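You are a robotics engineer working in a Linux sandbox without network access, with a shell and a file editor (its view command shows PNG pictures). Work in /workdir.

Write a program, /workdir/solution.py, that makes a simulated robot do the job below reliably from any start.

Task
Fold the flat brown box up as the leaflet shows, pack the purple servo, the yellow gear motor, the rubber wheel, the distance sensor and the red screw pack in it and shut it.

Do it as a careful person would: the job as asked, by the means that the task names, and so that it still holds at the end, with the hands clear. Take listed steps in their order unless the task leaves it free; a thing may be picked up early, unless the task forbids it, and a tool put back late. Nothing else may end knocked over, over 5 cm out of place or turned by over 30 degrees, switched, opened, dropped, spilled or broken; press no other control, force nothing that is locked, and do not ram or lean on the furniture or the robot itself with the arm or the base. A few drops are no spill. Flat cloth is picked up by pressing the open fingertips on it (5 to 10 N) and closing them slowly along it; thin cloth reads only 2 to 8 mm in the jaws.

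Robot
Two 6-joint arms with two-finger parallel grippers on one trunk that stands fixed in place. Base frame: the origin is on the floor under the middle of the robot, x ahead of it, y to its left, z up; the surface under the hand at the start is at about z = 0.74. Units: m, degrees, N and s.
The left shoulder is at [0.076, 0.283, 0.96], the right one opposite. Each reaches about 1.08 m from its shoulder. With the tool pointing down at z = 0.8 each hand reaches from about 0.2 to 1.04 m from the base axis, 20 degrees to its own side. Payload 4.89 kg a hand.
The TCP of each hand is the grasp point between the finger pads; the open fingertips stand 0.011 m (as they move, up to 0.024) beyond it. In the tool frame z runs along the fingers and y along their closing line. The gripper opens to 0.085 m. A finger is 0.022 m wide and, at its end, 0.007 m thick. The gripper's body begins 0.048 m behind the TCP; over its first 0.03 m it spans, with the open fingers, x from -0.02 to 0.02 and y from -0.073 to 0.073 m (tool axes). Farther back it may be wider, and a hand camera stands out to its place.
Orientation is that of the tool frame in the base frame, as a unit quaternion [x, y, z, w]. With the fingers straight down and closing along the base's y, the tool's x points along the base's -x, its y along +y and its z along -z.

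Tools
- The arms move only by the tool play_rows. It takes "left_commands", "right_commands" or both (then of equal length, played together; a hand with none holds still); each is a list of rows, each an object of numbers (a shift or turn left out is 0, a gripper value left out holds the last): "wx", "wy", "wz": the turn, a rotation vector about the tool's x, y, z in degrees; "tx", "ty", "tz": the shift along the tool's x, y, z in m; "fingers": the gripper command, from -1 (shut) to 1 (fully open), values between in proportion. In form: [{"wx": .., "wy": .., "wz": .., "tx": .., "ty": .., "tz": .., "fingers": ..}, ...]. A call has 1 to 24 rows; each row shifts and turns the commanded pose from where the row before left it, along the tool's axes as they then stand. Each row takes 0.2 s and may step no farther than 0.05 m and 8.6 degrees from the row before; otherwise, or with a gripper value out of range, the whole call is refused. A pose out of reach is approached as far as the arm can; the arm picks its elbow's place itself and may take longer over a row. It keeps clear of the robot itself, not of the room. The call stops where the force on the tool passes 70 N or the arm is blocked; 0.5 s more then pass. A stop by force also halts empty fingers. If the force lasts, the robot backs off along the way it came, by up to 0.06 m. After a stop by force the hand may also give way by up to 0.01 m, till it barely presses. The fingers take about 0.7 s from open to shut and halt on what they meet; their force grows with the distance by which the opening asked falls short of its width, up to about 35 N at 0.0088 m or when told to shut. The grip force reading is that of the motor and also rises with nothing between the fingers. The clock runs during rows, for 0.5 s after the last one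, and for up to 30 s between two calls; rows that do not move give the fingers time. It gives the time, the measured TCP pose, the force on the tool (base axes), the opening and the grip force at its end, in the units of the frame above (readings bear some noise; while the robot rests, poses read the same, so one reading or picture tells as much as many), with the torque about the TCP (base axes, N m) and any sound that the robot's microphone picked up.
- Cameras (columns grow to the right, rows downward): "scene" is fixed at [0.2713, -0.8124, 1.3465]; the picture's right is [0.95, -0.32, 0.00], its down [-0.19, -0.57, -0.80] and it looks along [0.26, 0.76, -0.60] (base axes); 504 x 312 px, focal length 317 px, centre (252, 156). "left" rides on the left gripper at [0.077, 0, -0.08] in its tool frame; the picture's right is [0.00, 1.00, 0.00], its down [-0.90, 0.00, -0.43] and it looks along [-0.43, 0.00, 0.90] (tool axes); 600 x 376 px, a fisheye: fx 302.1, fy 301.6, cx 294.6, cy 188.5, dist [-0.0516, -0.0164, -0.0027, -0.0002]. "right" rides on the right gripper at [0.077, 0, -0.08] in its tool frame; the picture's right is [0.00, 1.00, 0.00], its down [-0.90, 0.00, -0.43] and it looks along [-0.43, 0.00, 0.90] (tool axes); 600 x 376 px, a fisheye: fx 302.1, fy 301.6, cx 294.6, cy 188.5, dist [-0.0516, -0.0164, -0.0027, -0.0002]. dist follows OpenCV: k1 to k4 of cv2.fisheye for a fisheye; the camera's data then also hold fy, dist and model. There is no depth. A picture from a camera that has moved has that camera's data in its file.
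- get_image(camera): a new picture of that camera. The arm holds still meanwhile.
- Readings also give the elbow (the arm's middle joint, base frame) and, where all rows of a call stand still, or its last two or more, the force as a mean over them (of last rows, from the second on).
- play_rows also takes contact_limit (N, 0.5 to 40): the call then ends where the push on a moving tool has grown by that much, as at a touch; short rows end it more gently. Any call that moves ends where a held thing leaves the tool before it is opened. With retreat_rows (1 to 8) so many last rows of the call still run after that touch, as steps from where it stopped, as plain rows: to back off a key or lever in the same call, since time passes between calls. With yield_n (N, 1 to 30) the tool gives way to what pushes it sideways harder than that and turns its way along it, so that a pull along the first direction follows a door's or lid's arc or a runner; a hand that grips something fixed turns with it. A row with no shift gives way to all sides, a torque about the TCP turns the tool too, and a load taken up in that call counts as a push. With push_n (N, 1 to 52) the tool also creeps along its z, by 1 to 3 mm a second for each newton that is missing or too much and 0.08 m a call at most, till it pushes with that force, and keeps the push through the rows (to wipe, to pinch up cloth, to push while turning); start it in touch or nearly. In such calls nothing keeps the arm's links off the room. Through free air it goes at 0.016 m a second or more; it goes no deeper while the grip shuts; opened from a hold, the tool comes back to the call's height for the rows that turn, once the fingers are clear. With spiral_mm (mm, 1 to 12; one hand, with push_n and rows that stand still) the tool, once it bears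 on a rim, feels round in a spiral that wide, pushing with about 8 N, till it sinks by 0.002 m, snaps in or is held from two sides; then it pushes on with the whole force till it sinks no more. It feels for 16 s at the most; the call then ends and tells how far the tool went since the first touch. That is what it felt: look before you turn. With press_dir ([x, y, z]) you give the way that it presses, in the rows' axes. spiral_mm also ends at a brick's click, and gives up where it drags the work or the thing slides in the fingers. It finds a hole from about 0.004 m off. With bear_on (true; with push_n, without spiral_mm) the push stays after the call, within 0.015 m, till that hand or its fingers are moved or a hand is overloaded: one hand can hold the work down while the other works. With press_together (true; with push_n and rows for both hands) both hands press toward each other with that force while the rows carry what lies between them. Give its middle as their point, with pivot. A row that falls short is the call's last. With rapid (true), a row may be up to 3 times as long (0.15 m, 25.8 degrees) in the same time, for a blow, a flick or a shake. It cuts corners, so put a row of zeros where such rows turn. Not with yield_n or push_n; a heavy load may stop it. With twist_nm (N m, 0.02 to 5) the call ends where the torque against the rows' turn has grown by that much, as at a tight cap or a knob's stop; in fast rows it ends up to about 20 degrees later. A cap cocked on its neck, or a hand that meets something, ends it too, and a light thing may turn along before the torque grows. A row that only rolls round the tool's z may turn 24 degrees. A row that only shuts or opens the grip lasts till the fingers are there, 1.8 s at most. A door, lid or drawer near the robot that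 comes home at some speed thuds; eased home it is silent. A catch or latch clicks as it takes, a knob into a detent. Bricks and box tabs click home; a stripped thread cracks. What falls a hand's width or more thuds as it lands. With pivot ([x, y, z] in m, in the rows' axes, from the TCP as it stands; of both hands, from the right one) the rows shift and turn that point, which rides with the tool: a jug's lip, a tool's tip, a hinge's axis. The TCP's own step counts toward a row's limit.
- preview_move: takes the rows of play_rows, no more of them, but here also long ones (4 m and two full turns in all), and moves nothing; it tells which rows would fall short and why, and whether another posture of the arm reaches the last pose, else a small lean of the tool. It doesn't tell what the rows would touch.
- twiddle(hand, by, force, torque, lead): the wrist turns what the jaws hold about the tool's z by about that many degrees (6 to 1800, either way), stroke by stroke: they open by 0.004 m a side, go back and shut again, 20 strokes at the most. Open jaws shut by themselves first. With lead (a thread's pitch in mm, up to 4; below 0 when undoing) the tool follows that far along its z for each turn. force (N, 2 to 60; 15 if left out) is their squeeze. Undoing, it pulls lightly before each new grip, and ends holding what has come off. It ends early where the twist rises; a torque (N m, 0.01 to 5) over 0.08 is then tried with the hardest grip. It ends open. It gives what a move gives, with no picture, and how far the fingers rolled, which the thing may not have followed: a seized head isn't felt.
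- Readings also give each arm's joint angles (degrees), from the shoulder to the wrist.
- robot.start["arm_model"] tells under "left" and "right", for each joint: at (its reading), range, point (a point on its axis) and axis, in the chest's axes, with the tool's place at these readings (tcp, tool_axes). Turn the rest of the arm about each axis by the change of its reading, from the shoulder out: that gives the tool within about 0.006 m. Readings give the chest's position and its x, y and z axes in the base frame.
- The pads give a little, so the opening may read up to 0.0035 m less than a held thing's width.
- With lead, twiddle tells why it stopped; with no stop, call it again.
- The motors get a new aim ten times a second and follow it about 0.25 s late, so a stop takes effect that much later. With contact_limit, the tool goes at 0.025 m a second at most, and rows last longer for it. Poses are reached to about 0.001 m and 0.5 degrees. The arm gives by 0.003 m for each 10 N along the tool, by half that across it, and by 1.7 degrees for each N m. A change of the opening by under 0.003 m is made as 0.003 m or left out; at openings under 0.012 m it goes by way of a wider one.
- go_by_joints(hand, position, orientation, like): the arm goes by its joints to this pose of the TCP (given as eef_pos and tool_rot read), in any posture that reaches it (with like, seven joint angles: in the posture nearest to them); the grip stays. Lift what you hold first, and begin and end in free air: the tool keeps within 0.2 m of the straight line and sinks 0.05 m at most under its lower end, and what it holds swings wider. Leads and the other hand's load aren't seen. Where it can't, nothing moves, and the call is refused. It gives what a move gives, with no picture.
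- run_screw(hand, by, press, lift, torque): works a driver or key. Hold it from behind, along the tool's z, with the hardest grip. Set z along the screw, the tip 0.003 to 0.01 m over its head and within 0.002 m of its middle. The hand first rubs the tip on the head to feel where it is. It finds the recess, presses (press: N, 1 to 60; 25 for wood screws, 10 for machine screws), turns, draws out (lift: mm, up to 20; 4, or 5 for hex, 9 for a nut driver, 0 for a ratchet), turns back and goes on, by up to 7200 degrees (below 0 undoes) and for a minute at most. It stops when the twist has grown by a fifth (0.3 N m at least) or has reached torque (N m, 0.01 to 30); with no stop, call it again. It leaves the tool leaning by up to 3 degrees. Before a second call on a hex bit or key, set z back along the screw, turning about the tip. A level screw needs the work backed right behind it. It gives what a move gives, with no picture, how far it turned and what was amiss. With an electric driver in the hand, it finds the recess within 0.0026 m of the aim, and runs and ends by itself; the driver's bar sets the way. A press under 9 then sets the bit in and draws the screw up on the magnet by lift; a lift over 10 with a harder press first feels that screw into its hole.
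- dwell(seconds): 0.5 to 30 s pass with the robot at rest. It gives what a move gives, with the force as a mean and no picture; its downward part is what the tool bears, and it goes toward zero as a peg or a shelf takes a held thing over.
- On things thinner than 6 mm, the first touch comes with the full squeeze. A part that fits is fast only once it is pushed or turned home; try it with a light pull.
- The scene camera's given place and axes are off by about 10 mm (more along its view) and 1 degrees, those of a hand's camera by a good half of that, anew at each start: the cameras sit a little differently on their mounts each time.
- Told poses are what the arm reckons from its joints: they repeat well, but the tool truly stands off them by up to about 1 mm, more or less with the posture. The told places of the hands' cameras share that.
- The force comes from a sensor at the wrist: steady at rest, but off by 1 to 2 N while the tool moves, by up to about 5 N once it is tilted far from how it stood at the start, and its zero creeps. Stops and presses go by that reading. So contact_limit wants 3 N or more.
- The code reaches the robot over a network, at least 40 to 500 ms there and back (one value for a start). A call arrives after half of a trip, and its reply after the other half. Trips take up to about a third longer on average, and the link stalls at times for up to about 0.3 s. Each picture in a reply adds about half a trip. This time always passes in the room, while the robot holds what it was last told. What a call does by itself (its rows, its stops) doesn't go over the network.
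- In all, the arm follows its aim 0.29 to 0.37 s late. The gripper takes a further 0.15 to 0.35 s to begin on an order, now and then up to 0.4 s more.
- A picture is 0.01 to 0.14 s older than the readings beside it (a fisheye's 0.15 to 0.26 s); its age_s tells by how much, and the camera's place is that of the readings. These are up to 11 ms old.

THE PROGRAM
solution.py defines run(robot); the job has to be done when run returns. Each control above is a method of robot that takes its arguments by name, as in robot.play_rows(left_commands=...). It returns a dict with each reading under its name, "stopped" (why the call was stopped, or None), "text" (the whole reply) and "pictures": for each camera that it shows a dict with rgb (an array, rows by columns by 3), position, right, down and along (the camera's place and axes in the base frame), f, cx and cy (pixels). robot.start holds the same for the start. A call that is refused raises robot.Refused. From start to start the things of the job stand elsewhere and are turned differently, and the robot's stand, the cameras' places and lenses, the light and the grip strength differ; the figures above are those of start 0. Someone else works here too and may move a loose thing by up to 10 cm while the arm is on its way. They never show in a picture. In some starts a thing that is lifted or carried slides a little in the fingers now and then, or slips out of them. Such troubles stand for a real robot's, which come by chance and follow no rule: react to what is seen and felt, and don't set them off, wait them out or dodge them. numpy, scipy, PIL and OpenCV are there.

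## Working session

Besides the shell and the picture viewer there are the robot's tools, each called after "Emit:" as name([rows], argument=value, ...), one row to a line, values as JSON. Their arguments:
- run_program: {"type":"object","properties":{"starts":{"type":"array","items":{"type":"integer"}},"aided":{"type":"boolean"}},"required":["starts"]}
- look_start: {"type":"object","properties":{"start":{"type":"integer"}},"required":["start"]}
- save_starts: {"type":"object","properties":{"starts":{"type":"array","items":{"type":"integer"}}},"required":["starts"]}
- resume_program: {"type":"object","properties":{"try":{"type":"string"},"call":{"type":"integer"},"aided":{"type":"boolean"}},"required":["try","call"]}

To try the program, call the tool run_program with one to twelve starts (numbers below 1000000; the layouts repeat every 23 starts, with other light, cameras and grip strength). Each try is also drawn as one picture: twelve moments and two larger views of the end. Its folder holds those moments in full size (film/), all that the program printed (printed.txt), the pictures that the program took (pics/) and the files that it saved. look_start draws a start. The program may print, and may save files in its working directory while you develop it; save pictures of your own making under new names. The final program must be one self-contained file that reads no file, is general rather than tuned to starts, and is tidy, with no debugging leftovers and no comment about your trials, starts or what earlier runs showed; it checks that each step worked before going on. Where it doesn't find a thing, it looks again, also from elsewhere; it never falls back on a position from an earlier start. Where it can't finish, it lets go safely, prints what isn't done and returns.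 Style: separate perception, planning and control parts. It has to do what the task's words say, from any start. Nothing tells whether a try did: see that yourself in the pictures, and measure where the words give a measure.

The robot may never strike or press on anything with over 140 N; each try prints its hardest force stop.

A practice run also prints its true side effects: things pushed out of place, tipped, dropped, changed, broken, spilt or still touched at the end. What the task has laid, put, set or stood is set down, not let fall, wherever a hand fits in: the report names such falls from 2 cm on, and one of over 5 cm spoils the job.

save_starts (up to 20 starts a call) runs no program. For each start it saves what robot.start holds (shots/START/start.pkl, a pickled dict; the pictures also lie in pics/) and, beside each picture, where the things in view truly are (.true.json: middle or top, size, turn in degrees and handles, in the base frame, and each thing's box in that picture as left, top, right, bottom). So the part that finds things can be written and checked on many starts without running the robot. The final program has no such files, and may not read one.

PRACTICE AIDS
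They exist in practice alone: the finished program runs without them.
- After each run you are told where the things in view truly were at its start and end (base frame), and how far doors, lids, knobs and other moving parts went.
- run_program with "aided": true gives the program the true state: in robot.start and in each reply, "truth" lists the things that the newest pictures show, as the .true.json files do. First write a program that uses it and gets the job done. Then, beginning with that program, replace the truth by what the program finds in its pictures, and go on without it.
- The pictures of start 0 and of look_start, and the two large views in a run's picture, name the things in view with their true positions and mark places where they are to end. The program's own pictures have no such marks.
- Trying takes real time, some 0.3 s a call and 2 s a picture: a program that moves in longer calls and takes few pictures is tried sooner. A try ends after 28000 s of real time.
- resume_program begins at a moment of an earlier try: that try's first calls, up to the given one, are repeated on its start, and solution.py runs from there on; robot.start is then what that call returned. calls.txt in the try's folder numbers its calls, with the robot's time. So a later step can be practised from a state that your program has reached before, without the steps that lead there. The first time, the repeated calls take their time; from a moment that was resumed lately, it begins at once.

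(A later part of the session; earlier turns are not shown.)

```bash
cd /workdir/dev; cat src/s1*.py src/s2*.py
```

```text
"""Fold a flat mailer box, pack five parts into it and shut it, with two arms.

All lengths are millimetres, all angles degrees. The box frame has its origin in
the middle of the box's floor on the table: a runs across the box, b toward its
front wall, z up. A hand's pose is that of its closed fingertips.
"""
import functools
import itertools
import math
from collections import namedtuple

import cv2
import numpy as np
from scipy.linalg import block_diag
from scipy.ndimage import gaussian_filter1d
from scipy.spatial.transform import Rotation

# ------------------------------------------------------------------ geometry

X, Y, Z = np.eye(3)
TABLE = 740.0
HANDS = ("left", "right")
Pose = namedtuple("Pose", "p R")
Block = namedtuple("Block", "centre R half")


class Trouble(Exception):
    """A step could not be done."""


def other(hand):
    return "right" if hand == "left" else "left"


def sin(angle):
    return math.sin(math.radians(angle))


def cos(angle):
    return math.cos(math.radians(angle))


def length(v):
    return np.linalg.norm(v, axis=-1)


def unit(v):
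    return v / np.maximum(length(v), 1e-12)[..., None]


def wrap(angle):
    return (angle + 180.0) % 360.0 - 180.0


def turn(axis, angle):
    """The rotation about a unit axis, for one angle or an array of them."""
    x, y, z = axis
    cross, angle = np.array([[0, -z, y], [z, 0, -x], [-y, x, 0]]), np.radians(angle)[..., None, None]
    return np.eye(3) + np.sin(angle) * cross + (1 - np.cos(angle)) * (cross @ cross)


def heading(angle):
    return np.array([cos(angle), sin(angle), 0.0])


def azimuth(v):
    return math.degrees(math.atan2(v[1], v[0]))


def attitude(camera, lean=0.0, toward=0.0):
    """Fingers down, the camera at an azimuth, the wrist leaning toward another one."""
    upright = np.column_stack([heading(camera), heading(camera - 90.0), -Z])
    return turn(heading(toward + 90.0), lean) @ upright


def raised(pose, height):
    """The pose moved straight up to a height, unless it is above that already."""
    return Pose(np.append(pose.p[:2], max(pose.p[2], height)), pose.R)


def distance_to(blocks, points):
    """How far each point is from the nearest block."""
    nearest = np.full(points.shape[:-1], 1e3)
    for block in blocks:
        outside = np.abs((points - block.centre) @ block.R) - block.half
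        nearest = np.minimum(nearest, length(np.maximum(outside, 0)))
    return nearest


class Frame:
    """A level frame: a place on the table and a turn about the vertical."""

    def __init__(self, x, y, angle, height=0.0):
        self.origin = np.array([x, y, TABLE + height])
        self.angle = float(angle)
        self.R = turn(Z, angle)

    def point(self, local):
        return self.origin + np.asarray(local, float) @ self.R.T

    def local(self, point):
        return (point - self.origin) @ self.R

    def pose(self, local):
        return Pose(self.point(local.p), self.R @ local.R)

    def moved(self, a, b, angle, height=0.0):
        x, y, z = self.point((a, b, height))
        return Frame(x, y, self.angle + angle, z - TABLE)

    def apart(self, frame, radius):
        """How far a point at this radius may lie from its twin in another frame."""
        return length(frame.origin - self.origin) + radius * abs(math.radians(wrap(frame.angle - self.angle)))


# ----------------------------------------------------- the box and the parts

CARD = 3.0
Panel = namedtuple("Panel", "parent hinge out outline")
Part = namedtuple("Part", "size period grip width slot")


def die_cut():
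    """The panels of the flat blank, each after the one that it hangs on."""
    def mirrored(half):
        return half + [(-a, b) for a, b in reversed(half)]

    tab = [(64.5, 197.8), (64, 200.7), (33, 200.7), (32, 197.8)]
    panels = {
        "floor": Panel(None, (0, 0), 0, mirrored([(86.5, -86.5), (86.5, 86.5)])),
        "front wall": Panel("floor", (0, 86.5), 90, mirrored([(86.5, 86.5), (86.5, 140)])),
        "wall top": Panel("front wall", (0, 140), 90, mirrored([(83.7, 140), (83.7, 146.3)])),
        "inner wall": Panel("wall top", (0, 146.3), 90, mirrored([(83.7, 146.3), (81, 197.8), *tab])),
        "back wall": Panel("floor", (0, -86.5), 270, mirrored([(86.5, -86.5), (86.5, -139.7)])),
        "lid": Panel("back wall", (0, -139.7), 270, mirrored([(83.2, -139.7), (83.2, -304)])),
        "flap": Panel("lid", (0, -302.7), 270, mirrored([(78, -302.7), (66, -348)])),
    }
    wing = [(82.5, -146.6), (96.6, -151.5), (110, -165), (120.3, -181.4), (127.4, -198), (127.4, -279.6), (82.5, -297)]
    ear = [(91, 83.3), (138, 83.3), (138, 122.5), (128, 143.3), (91, 143.3)]
    side = [(86.5, -83.3), (140, -83.3), (140, 83.3), (86.5, 83.3)]
    for name, s, out in (("far", 1, 0), ("near", -1, 180)):
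        panels[name + " side"] = Panel("floor", (86.5 * s, 0), out, [(a * s, b) for a, b in side])
        panels[name + " wing"] = Panel("lid", (82.5 * s, -238), out, [(a * s, b) for a, b in wing])
        for end, e in (("front", 1), ("back", -1)):
            panels[f"{name} {end} ear"] = Panel(name + " side", (90 * s, 83.3 * e), 90 * e,
                                                [(a * s, b * e) for a, b in ear])
    return panels


PANELS = die_cut()

# Each part's size, the least turn that leaves it looking the same, where along it the jaws take it,
# how wide it is there, and its place in the box.
PARTS = {
    "purple servo": Part((54, 42, 20), 360, -6, 36, (42, -40, 90)),
    "yellow gear motor": Part((65, 36, 19), 360, -4, 22, (46, 32, 90)),
    "rubber wheel": Part((41, 41, 18), 30, 0, 41, (-30, -36, 0)),
    "distance sensor": Part((46, 22, 18), 180, 0, 20, (-3, 13, 90)),
    "red screw pack": Part((52, 34, 18), 180, 0, 34, (-46, 41, 0)),
}


def family(name):
    """A panel and all that hang on it."""
    return [name] + [n for child, panel in PANELS.items() if panel.parent == name for n in family(child)]


@functools.cache
def border(name):
    """Points along a panel's outline, in the middle of the card, and the outline's direction at each."""
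    corners = np.insert(np.array(PANELS[name].outline, float), 2, CARD / 2, axis=1)
    found = []
    for a, b in zip(corners, np.roll(corners, -1, axis=0)):
        count = math.ceil(length(b - a) / 9)
        found += [(a + (k + 0.5) / count * (b - a), unit(b - a)) for k in range(count)]
    return np.array(found)


def rim(name):
    return border(name)[:, 0]


def tangents(name):
    return border(name)[:, 1]


@functools.cache
def spots(name, spacing):
    """Points spread evenly over a panel."""
    polygon = np.float32(PANELS[name].outline)
    low, high = polygon.min(0), polygon.max(0)
    axes = [a + (np.arange(n) + 0.5) / n * (b - a) for a, b, n in zip(low, high, np.round((high - low) / spacing))]
    return np.array([(a, b, CARD / 2) for a, b in itertools.product(*axes)
                     if cv2.pointPolygonTest(polygon, (a, b), False) > 0]).reshape(-1, 3)


class Box:
    """Where the box is and how far each of its creases is folded."""

    def __init__(self, frame, angles=None):
        self.frame = frame
        self.angles = angles or dict.fromkeys(PANELS, 0.0)

    def folded(self, angles):
        return Box(self.frame, {**self.angles, **angles})

    def placed(self):
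        """For each panel, the motion that takes its points from the flat blank to the base frame."""
        poses = {None: Pose(self.frame.origin, self.frame.R)}
        for name, panel in PANELS.items():
            hinge, parent = np.array([*panel.hinge, CARD / 2]), poses[panel.parent]
            fold = turn(heading(panel.out - 90), self.angles[name])
            poses[name] = Pose(parent.p + parent.R @ hinge - parent.R @ fold @ hinge, parent.R @ fold)
        return poses

    def points(self, name, flat):
        """Where points of the flat blank are now; for arrays of angles, a set of points for each."""
        p, R = self.placed[name]
        return p[..., None, :] + np.asarray(flat, float) @ np.swapaxes(R, -1, -2)

    def hinge(self, name):
        """A point on a panel's crease, and the axis that it folds about."""
        panel = PANELS[name]
        return self.points(name, [*panel.hinge, CARD / 2]), self.placed[name].R @ heading(panel.out - 90)

    def contains(self, point):
        return np.abs(self.frame.local(point)[:2]).max() < 75

    def blocks(self, names=PANELS):
        """Those of the panels that stand up from the table."""
        blocks = []
        for name in names:
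            if self.points(name, rim(name))[:, 2].max() > TABLE + 8:
                low, high = rim(name).min(0), rim(name).max(0)
                blocks.append(Block(self.points(name, (low + high) / 2)[0], self.placed[name].R,
                                    (high - low + CARD * Z) / 2))
        return blocks


class Scene:
    """What is known of the things on the table."""

    def __init__(self):
        self.box = None
        self.parts = {}
        self.home = None
        self.table = None
        self.obstacles = []

    def mark_table(self):
        """Notes the blank's place; the table reaches at least as far as the things that lie on it."""
        self.home = self.box.frame
        points = [point for name in PANELS for point in self.box.points(name, rim(name))]
        points += [block.centre for block in self.part_blocks() + self.obstacles]
        self.table = cv2.convexHull(np.float32([point[:2] for point in points]))

    def on_table(self, points):
        return all(cv2.pointPolygonTest(self.table, (x, y), False) >= 0 for x, y, _ in points)

    def part_blocks(self, without=()):
        return [Block(frame.point(PARTS[name].size[2] / 2 * Z), frame.R, np.array(PARTS[name].size) / 2)
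                for name, frame in self.parts.items() if name not in without]

    def move_box(self, box):
        """What lies in the box goes along with it."""
        old = self.box.frame
        for name in filter(self.is_packed, PARTS):
            a, b, height = old.local(self.parts[name].origin)
            self.parts[name] = box.frame.moved(a, b, self.parts[name].angle - old.angle, height)
        self.box = box

    def is_packed(self, name):
        return name in self.parts and self.box.contains(self.parts[name].origin)


# ------------------------------------------------------------------ the arms

TIP = 24.0          # closed fingertips beyond the TCP
MAX_GAP = 85.0
PAD = 11.0          # half a finger's width
NAIL = 6.35         # a fingertip's thickness
KNUCKLE = 13.0      # a finger's thickness above its tip
STAND = (158, 802)  # front and top of the plate that bears both arms

# The robot's body as spheres. Links: how many, radius, and the room that the robot keeps round them.
LINK_SPHERES = {"base": (3, 60, 26), "shoulder": (3, 60, 26), "upper arm": (8, 50, 26), "elbow": (3, 55, 20),
                "forearm": (9, 38, 20), "wrist 1": (4, 40, 20), "wrist 2": (3, 40, 20), "wrist 3": (5, 40, 14)}
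# Hand: tool x, tool y, height above the fingertips, radius, and its share in a jaw's travel.
HAND_SPHERES = np.array(
    [(0, 0, 103, 36, 0), (-33, 0, 130, 24, 0), (50, 0, 125, 18, 0), (80, 16, 120, 19, 0), (80, -16, 120, 19, 0)]
    + [(0, s * y, height, radius, s * share) for s in (1, -1) for y, height, radius, share in
       ((45, 92, 20, 0.2), (28, 70, 19, 0.6), (13, 50, 14, 1), (1, 32, 12, 1), (1, 12, 12, 1))])
LINK_OF = np.array([name for name, (count, _, _) in LINK_SPHERES.items() for _ in range(count)]
                   + ["finger" if height < 60 else "hand" for height in HAND_SPHERES[:, 2]])
RADIUS = np.array([r for count, r, _ in LINK_SPHERES.values() for _ in range(count)] + list(HAND_SPHERES[:, 3]))
PADDED = RADIUS + [LINK_SPHERES[name][2] if name in LINK_SPHERES else 5 for name in LINK_OF]
FINGERS = LINK_OF == "finger"
OUTER = np.isin(LINK_OF, ["wrist 1", "wrist 2", "wrist 3", "hand", "finger"])
OWN_PAIRS = np.nonzero(np.outer(np.isin(LINK_OF, ["base", "shoulder", "upper arm"]), OUTER)
                       | np.outer(LINK_OF == "forearm", LINK_OF == "hand"))


def shortening(gap):
    """How far the fingertips draw back as the jaws open."""
    return 57.0 - math.sqrt(57.0**2 - (gap / 2 - 5.5)**2)


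def hand_body(p, R, gap):
    """The centres of the hand's spheres, for arrays of poses."""
    x, y, height, _, share = HAND_SPHERES.T
    local = np.column_stack([x, y + share * gap / 2, -height - np.abs(share) * shortening(gap)])
    return p[..., None, :] + local @ np.swapaxes(R, -1, -2)


def room_between(first, second):
    """The clearance between each of the first and each of the second postures of the two arms."""
    a, b = (np.float32(centres.reshape(-1, 3) - TABLE * Z) for centres in (first, second))
    squared = np.sum(a * a, 1)[:, None] + np.sum(b * b, 1) - 2 * a @ b.T
    apart = np.sqrt(np.maximum(squared, 0)).reshape(len(first), len(PADDED), len(second), len(PADDED))
    return ((apart - np.float32(PADDED)).min(3) - PADDED[:, None]).min(1)


class Arm:
    """Kinematics of one arm in its elbow-up posture."""

    def __init__(self, model, chest, side):
        point = np.array(model["point"]) * 1000 + chest
        self.side = side
        self.base = point[0]
        self.upper = length(np.cross(point[3] - point[1], model["axis"][1]))
        self.fore = length(point[4] - point[3])
        self.offset = abs((point[5] - point[0]) @ np.array(model["axis"][1]))
        self.wrist = length(np.cross(point[6] - point[5], model["axis"][6]))
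        self.tool = abs((point[5] - chest - np.array(model["tcp"]) * 1000) @ np.array(model["axis"][6])) + TIP
        self.range = np.delete(np.array(model["range"]), 2, axis=0)

    def wrist_axes(self, p, along):
        """The wrist's centre, the shoulder's pan, the level axis of the arm's plane and the axis of wrist 2."""
        centre = p - self.tool * along
        d = centre - self.base
        radius = np.maximum(np.hypot(d[..., 0], d[..., 1]), self.offset + 1)
        pan = np.arctan2(d[..., 1], d[..., 0]) + self.side * np.arcsin(self.offset / radius)
        out = np.stack([np.cos(pan), np.sin(pan), 0 * pan], -1)
        return centre, pan, out, unit(np.cross(along, np.cross(Z, out)))

    def roll(self, p, R):
        w = self.wrist_axes(p, R[..., 2])[3]
        return self.side * np.arctan2(-np.sum(w * R[..., 1], -1), -np.sum(w * R[..., 0], -1))

    def overruns(self, p, R):
        """For sequences of poses: whether the last joint would have to pass its stop between two of them."""
        return (np.abs(np.diff(self.roll(p, R))) > np.pi).any(-1)

    def body(self, p, R, gap):
        """For arrays of poses: the spheres' centres, and how far the arm is from its limits and from itself."""
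        along = R[..., 2]
        centre, pan, out, w = self.wrist_axes(p, along)
        n = -self.side * np.cross(Z, out)
        knee = centre - self.wrist * w
        r, z = np.sum((knee - self.base) * out, -1), (knee - self.base)[..., 2]
        span = np.hypot(r, z)
        bend = np.arccos(np.clip((span**2 - self.upper**2 - self.fore**2) / (2 * self.upper * self.fore), -1, 1))
        lift = np.arctan2(r, z) - np.arctan2(self.fore * np.sin(bend), self.upper + self.fore * np.cos(bend))
        pitch = lift + bend + np.pi / 2 - np.arctan2(np.sum(w * out, -1), w[..., 2])
        swing = np.arccos(np.clip(np.sum(along * n, -1), -1, 1))
        joints = np.degrees(np.stack([-self.side * pan, lift, bend, pitch, swing, self.roll(p, R)], -1))

        base = self.base + 0 * out
        upper = self.upper * (np.sin(lift)[..., None] * out + np.cos(lift)[..., None] * Z)
        elbow, end = base + upper + 7 * n, knee + (7 - self.offset) * n
        rods = [(base - 100 * Z, base + 20 * Z), (base + 38 * n, base + 158 * n),
                (base + 138 * n + 0.12 * upper, base + 138 * n + 0.9 * upper), (elbow + 20 * n, elbow + 140 * n),
                (elbow + 0.1 * (end - elbow), elbow + 0.92 * (end - elbow)), (end - 25 * n, end + 90 * n),
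                (knee - 10 * w, knee + 70 * w), (centre - 20 * along, centre + 115 * along)]
        links = [np.linspace(a, b, count, axis=-2) for (a, b), (count, _, _) in zip(rods, LINK_SPHERES.values())]
        centres = np.concatenate(links + [hand_body(p, R, gap)], -2)

        i, j = OWN_PAIRS
        own = (length(centres[..., i, :] - centres[..., j, :]) - PADDED[i] - PADDED[j]).min(-1)
        travel = np.minimum(joints - self.range[:, 0], self.range[:, 1] - joints).min(-1)
        stand = (length(np.maximum(centres[..., OUTER, ::2] - STAND, 0)) - PADDED[OUTER]).min(-1)
        return centres, np.minimum.reduce([own, stand, 4 * (travel - 3), self.upper + self.fore - span - 5])

    def between(self, start, end):
        """Poses on a straight line, with the last joint turning the way that its range allows."""
        first, last = (math.degrees(self.roll(*pose)) for pose in (start, end))
        count = math.ceil(max(2, abs(last - first) / 16, length(end.p - start.p) / 40))
        poses = []
        for s in np.linspace(0, 1, count + 1)[1:]:
            p, along = start.p + s * (end.p - start.p), unit(start.R[:, 2] + s * (end.R[:, 2] - start.R[:, 2]))
            x = turn(along, -self.side * (first + s * (last - first))) @ -self.wrist_axes(p, along)[3]
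            poses.append(Pose(p, np.column_stack([x, np.cross(along, x), along])))
        return poses
```

```bash
cd /workdir/dev; cat src/s3*.py
```

```text
# ------------------------------------------------------ perception: pictures

CAMERAS = ("scene", *HANDS)
# A rig holds how each camera truly sits (shift and turn, in its told axes), and the inverse covariance of that.
Rig = namedtuple("Rig", "mounts certainty")
TOLD_RIG = Rig(np.zeros((3, 6)), np.diag(np.array([7, 7, 14, 0.7, 0.7, 0.7] + 2 * [4, 4, 8, 0.4, 0.4, 0.4])**-2))
FIELD = 59.0        # how far off its axis a lens still sees
POSE_ERROR = 0.7    # how far an arm may stand off its told pose


def between(value, low, high):
    return (value > low) & (value < high)


def dot(a, b):
    return np.sum(a * b, -1)


def sample(image, pixels, interpolation=cv2.INTER_LINEAR):
    """An image's values at an array of pixel positions; zero outside it."""
    flat = np.float32(pixels).reshape(-1, 2)
    grid = np.resize(flat, (len(flat) // 1000 + 1, 1000, 2))
    values = cv2.remap(image, grid, None, interpolation).reshape(-1, *image.shape[2:])
    return values[:len(flat)].reshape(*pixels.shape[:-1], *image.shape[2:])


def faces(name):
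    """A panel's outline on either face of the card."""
    return np.stack([rim(name) - CARD / 2 * Z, rim(name) + CARD / 2 * Z])


class View:
    """One picture with its camera; spheres stand for the robot's body, which hides things in it."""

    def __init__(self, picture, camera, rig, centres, radii):
        self.lens, self.camera = picture, CAMERAS.index(camera)
        self.focal = np.array([picture["f"], picture.get("fy", picture["f"])])
        self.middle = np.array([picture["cx"], picture["cy"]])
        self.mount(rig.mounts)
        self.clear = self.past(centres, radii)
        rgb = np.float32(picture["rgb"])
        seen = rgb[self.clear] if self.clear.mean() > 0.1 else rgb.reshape(-1, 3)
        white = np.median(seen[seen[:, 2] >= np.percentile(seen[:, 2], 88)], axis=0)
        self.rgb = rgb / np.maximum(white, 40)

    def mount(self, mounts, error=0.0):
        told = np.column_stack([self.lens[axis] for axis in ("right", "down", "along")])
        shift, twist = mounts[self.camera].reshape(2, 3)
        self.eye = np.array(self.lens["position"]) * 1000 + told @ shift + error
        self.axes = told @ cv2.Rodrigues(np.radians(twist))[0]

    def spread(self, angle):
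        """How far from the picture's middle, in focal lengths, a ray at an angle to the axis lands."""
        angle = np.minimum(angle, 1.4)
        return angle * np.polyval([*self.lens["dist"][::-1], 1], angle**2) if "dist" in self.lens else np.tan(angle)

    def project(self, points):
        local = (points - self.eye) @ self.axes
        radius = np.maximum(np.hypot(local[..., :1], local[..., 1:2]), 1e-6)
        return self.middle + self.focal * local[..., :2] * self.spread(np.arctan2(radius, local[..., 2:])) / radius

    def rays(self, pixels):
        offset, angles = (pixels - self.middle) / self.focal, np.linspace(0, 1.3, 400)
        angle = np.interp(length(offset), self.spread(angles), angles)[..., None]
        return np.concatenate([unit(offset) * np.sin(angle), np.cos(angle)], -1) @ self.axes.T

    def grain(self, points):
        """The size of a pixel at each point."""
        return length(points - self.eye) / self.focal[0]

    def past(self, centres, radii):
        """Which pixels look past all spheres."""
        height, width = self.lens["rgb"].shape[:2]
        pixels = np.stack(np.meshgrid(np.arange(1.5, width, 4), np.arange(1.5, height, 4)), -1)
        rays, toward = self.rays(pixels), centres - self.eye
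        hidden = (rays @ toward.T > np.sqrt(np.maximum(length(toward)**2 - radii**2, 0))).any(-1)
        hidden |= rays @ self.axes[:, 2] < cos(FIELD)
        return cv2.resize(np.uint8(hidden), (width, height), interpolation=cv2.INTER_NEAREST) == 0

    def evidence(self):
        """1 where the picture shows brown card, -1 where it shows something pale, 0 where it cannot tell."""
        red, green, blue = cv2.split(cv2.GaussianBlur(self.rgb, (0, 0), 0.8))
        warmth, hue = (red - blue) / (red + blue + 0.02), (green - blue) / np.maximum(red - blue, 0.01)
        card = between(warmth, 0.15, 0.6) & between(hue, 0.4, 0.8) & (red > 0.12)
        pale = between(warmth, -0.12, 0.1) & (green > 0.3)
        return (np.float32(card) - pale) * self.clear

    def ridges(self):
        """How plainly an edge runs through each pixel on card, as a vector at twice the angle of its normal."""
        down, right = np.gradient(cv2.GaussianBlur(np.log(self.rgb[..., 1] + 0.08), (0, 0), 0.7))
        tensor = cv2.GaussianBlur(cv2.merge([right**2 - down**2, 2 * right * down, right**2 + down**2]), (0, 0), 1.3)
        on_card = cv2.dilate(np.uint8(self.evidence > 0), np.ones((5, 5))) * self.clear
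        return tensor[..., :2] * (on_card / (tensor[..., 2] + 0.05**2))[..., None]

    def drawing(self, box, names=PANELS):
        """Where the named panels would cover the picture, and where their edges would run."""
        canvas = np.zeros(self.clear.shape, np.uint8)
        polygons = [np.int32(16 * face) for name in names for face in self.project(box.points(name, faces(name)))]
        for polygon in polygons:
            cv2.fillPoly(canvas, [polygon], 1, shift=4)
        return canvas, cv2.polylines(0 * canvas, polygons, True, 1, 4, shift=4)

    def silhouette(self, box):
        """The model's points on the box's silhouette, their panels, and their outward normals in the picture."""
        uncovered, found = 1 - self.drawing(box)[0], []
        for name, side in itertools.product(PANELS, (1, -1)):
            points = box.points(name, faces(name))
            pixels = self.project(points)
            along = self.project(box.points(name, faces(name)[0] + tangents(name))) - pixels[0]
            normal = unit(along[:, ::-1] * (side, -side))
            outer = np.argmax(dot(pixels, normal), 0), np.arange(len(normal))
            free = sample(uncovered, pixels[outer] + 3 * normal, cv2.INTER_NEAREST) > 0
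            found.append((points[outer][free], np.full(free.sum(), name), normal[free]))
        return [np.concatenate(column) for column in zip(*found)]

    def edges(self, box, reach):
        """Those silhouette points that have card meeting the table within reach, with how many pixels off."""
        points, panels, normals = self.silhouette(box)
        steps = np.arange(-32, 32.1, 0.5)
        lines = self.project(points)[:, None] + steps[:, None] * normals[:, None]
        kinds = sample(self.evidence, lines)
        drop = -gaussian_filter1d(sample(self.rgb[..., 0] - self.rgb[..., 2], lines), 1.6, order=1)
        peaks = ((np.abs(steps) < np.minimum(1.5 + reach / self.grain(points), 29)[:, None])
                 & (np.roll(kinds, 5, 1) > 0.5) & (np.roll(kinds, -6, 1) < -0.5)
                 & (drop >= np.roll(drop, 1, 1)) & (drop > np.roll(drop, -1, 1)))
        rows = np.flatnonzero(peaks.any(1))
        best = np.argmax(np.where(peaks, drop, -1), 1)[rows]
        low, top, high = (drop[rows, best + k] for k in (-1, 0, 1))
        return points[rows], panels[rows], normals[rows], steps[best] + 0.25 * (high - low) / (2 * top - low - high)


# ------------------------------------------------------- perception: the box

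# The creases that are searched together, parents first.
CREASES = [("far side",), ("near side",), ("front wall", "wall top"), ("inner wall",), ("back wall", "lid"), ("flap",),
           *((name,) for name in PANELS if name.endswith(("ear", "wing")))]
Fit = namedtuple("Fit", "box rig matched")
WIDE_FIT = (30, 20, 12, 8, 5, 4, 3, 3)


def best_frame(views, maps, points, signs, frame, stages):
    """Searches round a frame, in ever finer stages (reach, step, swing, its step), for points to match the maps."""
    for reach, step, swing, swing_step in stages:
        offsets = np.arange(-reach, reach + 0.1, step)
        shifts = np.array(list(itertools.product(offsets, offsets, [0])))
        found = []
        for angle in np.arange(-swing, swing + 0.1, swing_step):
            placed = frame.point(points @ turn(Z, angle).T + shifts[:, None])
            score = sum(sample(image, view.project(placed)) @ signs for view, image in zip(views, maps))
            score -= 1e-3 * (length(shifts) + 3 * abs(angle))
            found.append((score.max(), frame.moved(*shifts[np.argmax(score), :2], angle)))
        score, frame = max(found, key=lambda candidate: candidate[0])
    return score, frame


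def search_box(box, views, stages, spacing=30):
    points = box.frame.local(np.concatenate([box.points(name, spots(name, spacing)) for name in PANELS]))
    maps = [view.evidence for view in views]
    return Box(best_frame(views, maps, points, np.ones(len(points)), box.frame, stages)[1], box.angles)


def agreement(box, views):
    return sum(np.sum(view.evidence * view.drawing(box)[0]) for view in views)


def fit_box(start, views, rig, reaches, leeway):
    """Fits the box's frame and the rig to the edges seen; creases and the arms' poses may give a little."""
    creases = [name for name, angle in start.angles.items() if abs(angle) > 3]
    spread = np.array([leeway, leeway, leeway / 3] + [3.0] * len(creases) + [POSE_ERROR] * 3 * len(views))
    prior = block_diag(rig.certainty, np.diag(spread**-2))
    x, box = np.zeros(len(prior)), start
    mounts, shift, folds, errors = np.split(x, [18, 21, 21 + len(creases)])
    for view in views:
        view.mount(rig.mounts)
    for reach in reaches:
        certainty, pull, matched = prior.copy(), -prior @ x, 0
        for k, view in enumerate(views):
            points, panels, normals, miss = view.edges(box, reach)
            slope = dot(view.project(points + np.eye(3)[:, None]) - view.project(points), normals).T

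            def torque(pivot):
                return np.radians(np.cross(points - pivot, slope))

            effect = np.zeros((len(points), len(x)))
            effect[:, 6 * view.camera:][:, :6] = -np.hstack([slope @ view.axes, torque(view.eye) @ view.axes])
            effect[:, 18:21] = np.column_stack([slope @ start.frame.R[:, :2], torque(box.frame.origin) @ Z])
            for j, name in enumerate(creases):
                hinge, axis = box.hinge(name)
                effect[:, 21 + j] = torque(hinge) @ axis * np.isin(panels, family(name))
            effect[:, 21 + len(creases) + 3 * k:][:, :3] = -slope
            noise = np.hypot(0.6, 0.6 / view.grain(points))
            weight = 1 / (noise**2 + (miss / max(reach / 4, 1))**2)
            certainty += effect.T * weight @ effect
            pull += effect.T * weight @ miss
            matched += np.sum(np.abs(miss) < noise)
        x += np.linalg.solve(certainty, pull)
        angles = {name: start.angles[name] + by for name, by in zip(creases, folds)}
        box = Box(start.frame.moved(*shift), {**start.angles, **angles})
        for view, error in zip(views, errors.reshape(-1, 3)):
            view.mount(rig.mounts + mounts.reshape(3, 6), error)
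    learnt = Rig(rig.mounts + mounts.reshape(3, 6), np.linalg.inv(np.linalg.inv(certainty)[:18, :18]))
    return Fit(Box(box.frame, start.angles), learnt, matched)


def search_blank(views):
    """The flat blank anywhere on the table; it covers much the same ground either way round, so both are fitted."""
    stages = [(480, 40, 180, 15), (40, 10, 15, 5), (9, 3, 4, 1)]
    frame = search_box(Box(Frame(600, -100, 0)), views, stages).frame
    fits = [fit_box(Box(start), views, TOLD_RIG, WIDE_FIT, 50) for start in (frame, frame.moved(0, -150, 180))]
    return max(fits, key=lambda fit: fit.matched)


def crease_scores(view, box, trials, moving):
    """For each trial, how well the moving panels explain card and edges that the other panels do not."""
    covered, lines = view.drawing(box, [name for name in PANELS if name not in moving])
    evidence, ridges = view.evidence * (1 - covered), view.ridges * (1 - lines)[..., None]
    score = 0
    for name in moving:
        pixels, ahead = (view.project(trials.points(name, rim(name) + by)) for by in (0, tangents(name)))
        x, y = np.moveaxis(unit(ahead - pixels), -1, 0)
        on_edge = dot(sample(ridges, pixels), np.stack([y * y - x * x, -2 * x * y], -1))
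        points = trials.points(name, spots(name, 11))
        area = np.abs(dot(unit(points - view.eye), trials.placed[name].R[:, None, :, 2])) * (11 / view.grain(points))**2
        score += dot(on_edge, np.minimum(length(ahead - pixels), 1))
        score += dot(sample(evidence, view.project(points)), area) / 150
    return score


def fit_creases(box, views, names, likely):
    """Tries all angles of a crease, or of two in a row; those near the likely ones have a head start."""
    ranges = [np.arange(-60 if "ear" in name else 0, 115, 3.0) for name in names]
    for _ in range(2):
        grid = np.array(list(itertools.product(*ranges)))
        score = np.max([lead / (1 + (length(grid - [angles[n] for n in names]) / 8)**2) for lead, angles in likely], 0)
        score += sum(crease_scores(view, box, box.folded(dict(zip(names, grid.T))), family(names[0])) for view in views)
        best = grid[np.argmax(score)]
        ranges = [angle + np.arange(-7 if angle else 0, 8) for angle in best]
    return box.folded(dict(zip(names, best)))


def track_box(last, views, rig, expected):
    """Fits the box where it was and where it may have been moved to; creases that were worked on are read anew."""
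    guess = last.folded(expected)
    moved = search_box(guess, views, [(120, 20, 30, 10), (15, 5, 6, 2)])
    starts = [guess, moved] if agreement(moved, views) > 1.05 * agreement(guess, views) else [guess]
    fits = []
    for box in starts:
        for reaches in ((18, 12, 8, 5), (5, 3)):
            box = fit_box(box, views, rig, reaches, 20).box
            for names in CREASES:
                if set(names) & {name for parent in expected for name in family(parent)}:
                    box = fit_creases(box, views, names, [(5, last.angles), (6, guess.angles)])
        if last.frame.apart(box.frame, 150) < 8:
            box = Box(last.frame, box.angles)
        fit = fit_box(box, views, rig, (8, 4, 3, 3), 4)
        fits.append((agreement(fit.box, views) * (1 if fits else 1.03), fit))
    return max(fits, key=lambda candidate: candidate[0])[1]


# ------------------------------------- perception: the leaflet and the parts

LEAFLET = Block(np.array([0, -29, 132.5]), turn(X, 63), np.array([210, 148.5, 2]))
# Places on the leaflet's face that lie in its brown drawings, and places between them.
DRAWN = ([(u + by, v) for u, v in ((-149, -93), (-24, -93), (128, -97), (-150, -7), (-50, -2), (-145, 75), (-45, 85),
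                                   (50, 87), (148, 87)) for by in (-18, 0, 18)]
         + [(u, v) for u in (-24, 128) for v in (-75, -115)] + [(u, v) for u in (45, 142) for v in (-15, 10)])
PLAIN = [place for us, vs in (((-150, -50, 50, 150), (42, -48, -140)), ((-98, 0, 100), (0, 110)),
                              ((-90, 50, 75, 185), (-70, -120)), ((-200, 200), (-60, 0, 50)), ((-150, 50, 150), (120,)))
         for place in itertools.product(us, vs)]


def slab(*ranges):
    return np.array(list(itertools.product(*ranges)), float)


def drum(x, radius, *heights):
    return np.array([x * X + radius * heading(angle) + z * Z for angle in range(0, 360, 20) for z in heights])


# The shades that a piece of a part can have; a tinted one has the part's own colour.
OTHER, TINTED, DARK, GREY = range(4)
# Each part's hue, the spread of that, its least saturation and value, the rolls about its length
# that it can come to rest in, and its convex pieces from the lowest up.
Look = namedtuple("Look", "hue spread saturation value rolls pieces")
LOOKS = {
    "purple servo": Look(266, 22, 0.22, 0.1, (0, 90), [
        (TINTED, slab((-20, 20), (-21, 15), (0, 20))), (TINTED, slab((-27, 27), (4, 6.5), (0, 20)))]),
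    "yellow gear motor": Look(47, 10, 0.4, 0.2, (0,), [
        (DARK, slab((27, 32.5), (-9, 9), (2, 17))), (OTHER, slab((14, 27), (-10, 10), (2, 17))),
        (TINTED, slab((4, 14), (-9.5, 9.5), (1, 18))), (TINTED, slab((-32.5, 4), (-11, 11), (0, 19)))]),
    "rubber wheel": Look(20, 9, 0.35, 0.36, (0,), [(DARK, drum(0, 20.5, 0, 18)), (TINTED, drum(0, 16, 18))]),
    "distance sensor": Look(226, 16, 0.24, 0.1, (0, 105, 180), [
        (TINTED, slab((-23, 23), (-11, 11), (0, 2))),
        *((GREY, drum(x, 8, 2, 18)) for x in (-13, 13)), *((DARK, drum(x, 6, 18)) for x in (-13, 13))]),
    "red screw pack": Look(0, 13, 0.3, 0.2, (0, 90), [
        (TINTED, slab((-26, 26), (-17, 17), (0, 18))), (OTHER, slab((-20, 20), (-11, 11), (18,)))]),
}


def rolled(name, roll):
    """A part's pieces as it lies rolled over on the table, and the way that its top faces."""
    R, middle = turn(X, roll), PARTS[name].size[2] / 2 * Z
    pieces = [(kind, (corners - middle) @ R.T) for kind, corners in LOOKS[name].pieces]
    lowest = min(corners[:, 2].min() for _, corners in pieces)
    return [(kind, corners - lowest * Z) for kind, corners in pieces], R @ Z


def search_leaflet(views, blank):
    """The leaflet's board, if its drawings are seen; the blank, of the same brown, is left out."""
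    maps = [view.evidence * (1 - view.drawing(blank)[0]) for view in views]
    points = LEAFLET.centre + np.array(DRAWN + PLAIN) @ LEAFLET.R[:, :2].T
    signs = np.concatenate([np.full(len(DRAWN), 0.5 / len(DRAWN)), np.full(len(PLAIN), -0.5 / len(PLAIN))])
    stages = [(500, 20, 180, 10), (20, 5, 10, 2)]
    score, frame = best_frame(views, maps, points, 100 * signs, blank.frame.moved(200, 0, 0), stages)
    return [Block(frame.point(LEAFLET.centre), frame.R @ LEAFLET.R, LEAFLET.half)] if score > 60 else []


def colour_maps(view, look):
    """For each kind of piece, how much each pixel speaks for it (1) or against it (-1)."""
    hue, saturation, value = cv2.split(cv2.cvtColor(view.rgb, cv2.COLOR_RGB2HSV))
    tinted = np.minimum.reduce([3 * (1 - np.abs(wrap(hue - look.hue)) / look.spread),
                                3 * (saturation / look.saturation - 1), (value - look.value) / 0.04])
    dark = np.minimum((0.4 - value) / 0.1, (0.09 - saturation * value) / 0.03)
    return np.clip(cv2.merge([0 * value, tinted, dark, 0.75 - value]), -1, 1) * view.clear[..., None]


class Patch:
    """A part's colour in one picture, round the place on the table that it points to."""

    def __init__(self, view, maps, place):
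        self.view, self.place, self.grain = view, place, view.grain(place)
        self.corner = view.project(place) - 60 * self.grain**-1
        self.maps = cv2.warpAffine(maps, np.column_stack([np.eye(2), -self.corner]) * 1.5 * self.grain, (180, 180))
        self.tinted = np.maximum(self.maps[..., TINTED], 0).sum()
        slant = length(place - view.eye) / (view.eye - place)[2]
        self.doubt = self.grain * slant + 20 * np.mean(self.maps[45:-45, 45:-45, TINTED] == 0)

    def likeness(self, pieces, top, frame):
        """How much of the part's drawing is borne out, and how much there is of it."""
        canvas = np.zeros((180, 180), np.uint8)
        for kind, corners in pieces if frame.local(self.view.eye) @ top > 0 else pieces[::-1]:
            pixels = (self.view.project(frame.point(corners)) - self.corner) * 1.5 * self.grain
            cv2.fillConvexPoly(canvas, cv2.convexHull(np.int32(16 * pixels)), kind, shift=4)
        return np.array([sum(self.maps[..., kind][canvas == kind].sum() for kind in (TINTED, DARK, GREY)),
                         max(np.count_nonzero(canvas), self.tinted, 1)]) / self.grain


def patches(view, look, box):
    maps = colour_maps(view, look)
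    mask = np.uint8(maps[..., TINTED] > 0.7)
    labels = cv2.connectedComponents(cv2.dilate(mask, np.ones((7, 7))))[1] * mask
    for label in np.flatnonzero(np.bincount(labels.ravel()) > 12)[1:]:
        pixels = np.argwhere(labels == label)[:, ::-1]
        ray = view.rays(pixels.mean(0))
        place = view.eye + ray * (TABLE + 10 - view.eye[2]) / min(ray[2], -0.01)
        if length(place - box.frame.origin) < 600 and 60 < len(pixels) * view.grain(place)**2 < 4000:
            yield Patch(view, maps, place)


def climb(score, frame, steps):
    """Shifts and turns a frame, by ever smaller steps, as long as its score grows."""
    best = score(frame)
    for step in steps:
        while True:
            near = [frame.moved(*(sign * step * axis * (1, 1, 3))) for axis in (X, Y, Z) for sign in (1, -1)]
            scores = [score(candidate) for candidate in near]
            if max(scores) <= best:
                break
            best, frame = max(scores), near[np.argmax(scores)]
    return best, frame


def fit_part(name, roll, group, height):
    """How much of the part's drawing a group of patches bears out at best, and its frame then."""
    pieces, top = rolled(name, roll)
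    middle = np.concatenate([corners for kind, corners in pieces if kind == TINTED]).mean(0)[:2]

    def likeness(frame):
        return sum(patch.likeness(pieces, top, frame) for patch in group)

    starts = [Frame(*group[0].place[:2], angle, height).moved(*-middle, 0) for angle in range(0, 360, 45)]
    frame = max((climb(lambda frame: likeness(frame)[0], start, [4, 2, 1, 0.5]) for start in starts),
                key=lambda end: end[0])[1]
    return np.divide(*likeness(frame)), frame


def search_part(name, views, box):
    """The part's frame, from the places where its colour is seen; None if it looks right at none of them."""
    look, best = LOOKS[name], (0.1, None)
    found = sorted((patch for view in views for patch in patches(view, look, box)), key=lambda patch: patch.doubt)
    while found:
        place = found[0].place
        group = [patch for patch in found if length(patch.place - place) < 35][:3]
        found = [patch for patch in found if length(patch.place - place) >= 35]
        height = CARD if box.contains(place) else 0.0
        for roll in look.rolls:
            share, frame = fit_part(name, roll, group, height)
            best = max(best, (share * (0.7 if roll else 1), frame), key=lambda candidate: candidate[0])
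            if share > 0.55:
                break
    return best[1]


# ------------------------------------------- perception: keeping up the scene

BEFORE_OWN_CAMERA = np.concatenate([np.zeros(len(RADIUS) - len(HAND_SPHERES), bool), HAND_SPHERES[:, 2] < 100])


class Eyes:
    """Takes pictures and keeps the scene up to date with them."""

    def __init__(self, robot, arms, hands, scene):
        self.robot, self.arms, self.hands, self.scene = robot, arms, hands, scene
        self.rig = TOLD_RIG
        self.expected = {}

    def views(self, cameras):
        centres = np.array([self.arms[hand].body(*self.hands.pose(hand), self.hands.gap(hand))[0] for hand in HANDS])
        views = []
        for camera in cameras:
            own = np.array([[hand == camera] for hand in HANDS])
            shown, radii = ~own | BEFORE_OWN_CAMERA, RADIUS + np.where(own, 2, 10)
            picture = self.robot.get_image(camera=camera)["pictures"][camera]
            views.append(View(picture, camera, self.rig, centres[shown], radii[shown]))
        return views

    def find_all(self, views):
        """Looks for the flat blank, the leaflet and the parts; tells whether all were found."""
        fit = search_blank(views)
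        return fit.matched >= 150 and self.take_stock(views, fit.box)

    def take_stock(self, views, blank):
        """Learns from the flat blank how the cameras sit; tells whether the other things are found then."""
        self.scene.box, self.rig, _ = fit_box(blank, views, TOLD_RIG, WIDE_FIT, 50)
        self.scene.obstacles = search_leaflet(views, self.scene.box)
        return self.find_parts(views) == set(PARTS) and bool(self.scene.obstacles)

    def expect(self, angles):
        """Names the creases that are to be read at the next look, with their likely angles."""
        self.expected = angles

    def find_box(self, views):
        """Tells how far the box is from where it was."""
        before = self.scene.box
        box, self.rig, _ = track_box(before, views, self.rig, self.expected)
        self.scene.move_box(box)
        self.expected = {}
        for view in views:
            view.mount(self.rig.mounts)
        return before.frame.apart(self.scene.box.frame, 200)

    def watch_box(self):
        return self.find_box(self.views(CAMERAS))

    def find_parts(self, views):
        """Tells which parts have a known place; those in the box keep theirs while its walls hide them."""
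        for name in PARTS:
            frame = search_part(name, views, self.scene.box)
            if frame:
                self.scene.parts[name] = frame
            elif not self.scene.is_packed(name):
                self.scene.parts.pop(name, None)
        return set(self.scene.parts)

    def watch_part(self, name, hand, like):
        """Tells whether a hand's camera sees the part; of turns that look alike, the one nearest a frame's counts."""
        self.scene.parts.pop(name, None)
        frame, period = search_part(name, self.views([hand]), self.scene.box), PARTS[name].period
        if frame:
            self.scene.parts[name] = frame.moved(0, 0, period * round((like.angle - frame.angle) / period))
        return frame is not None
```

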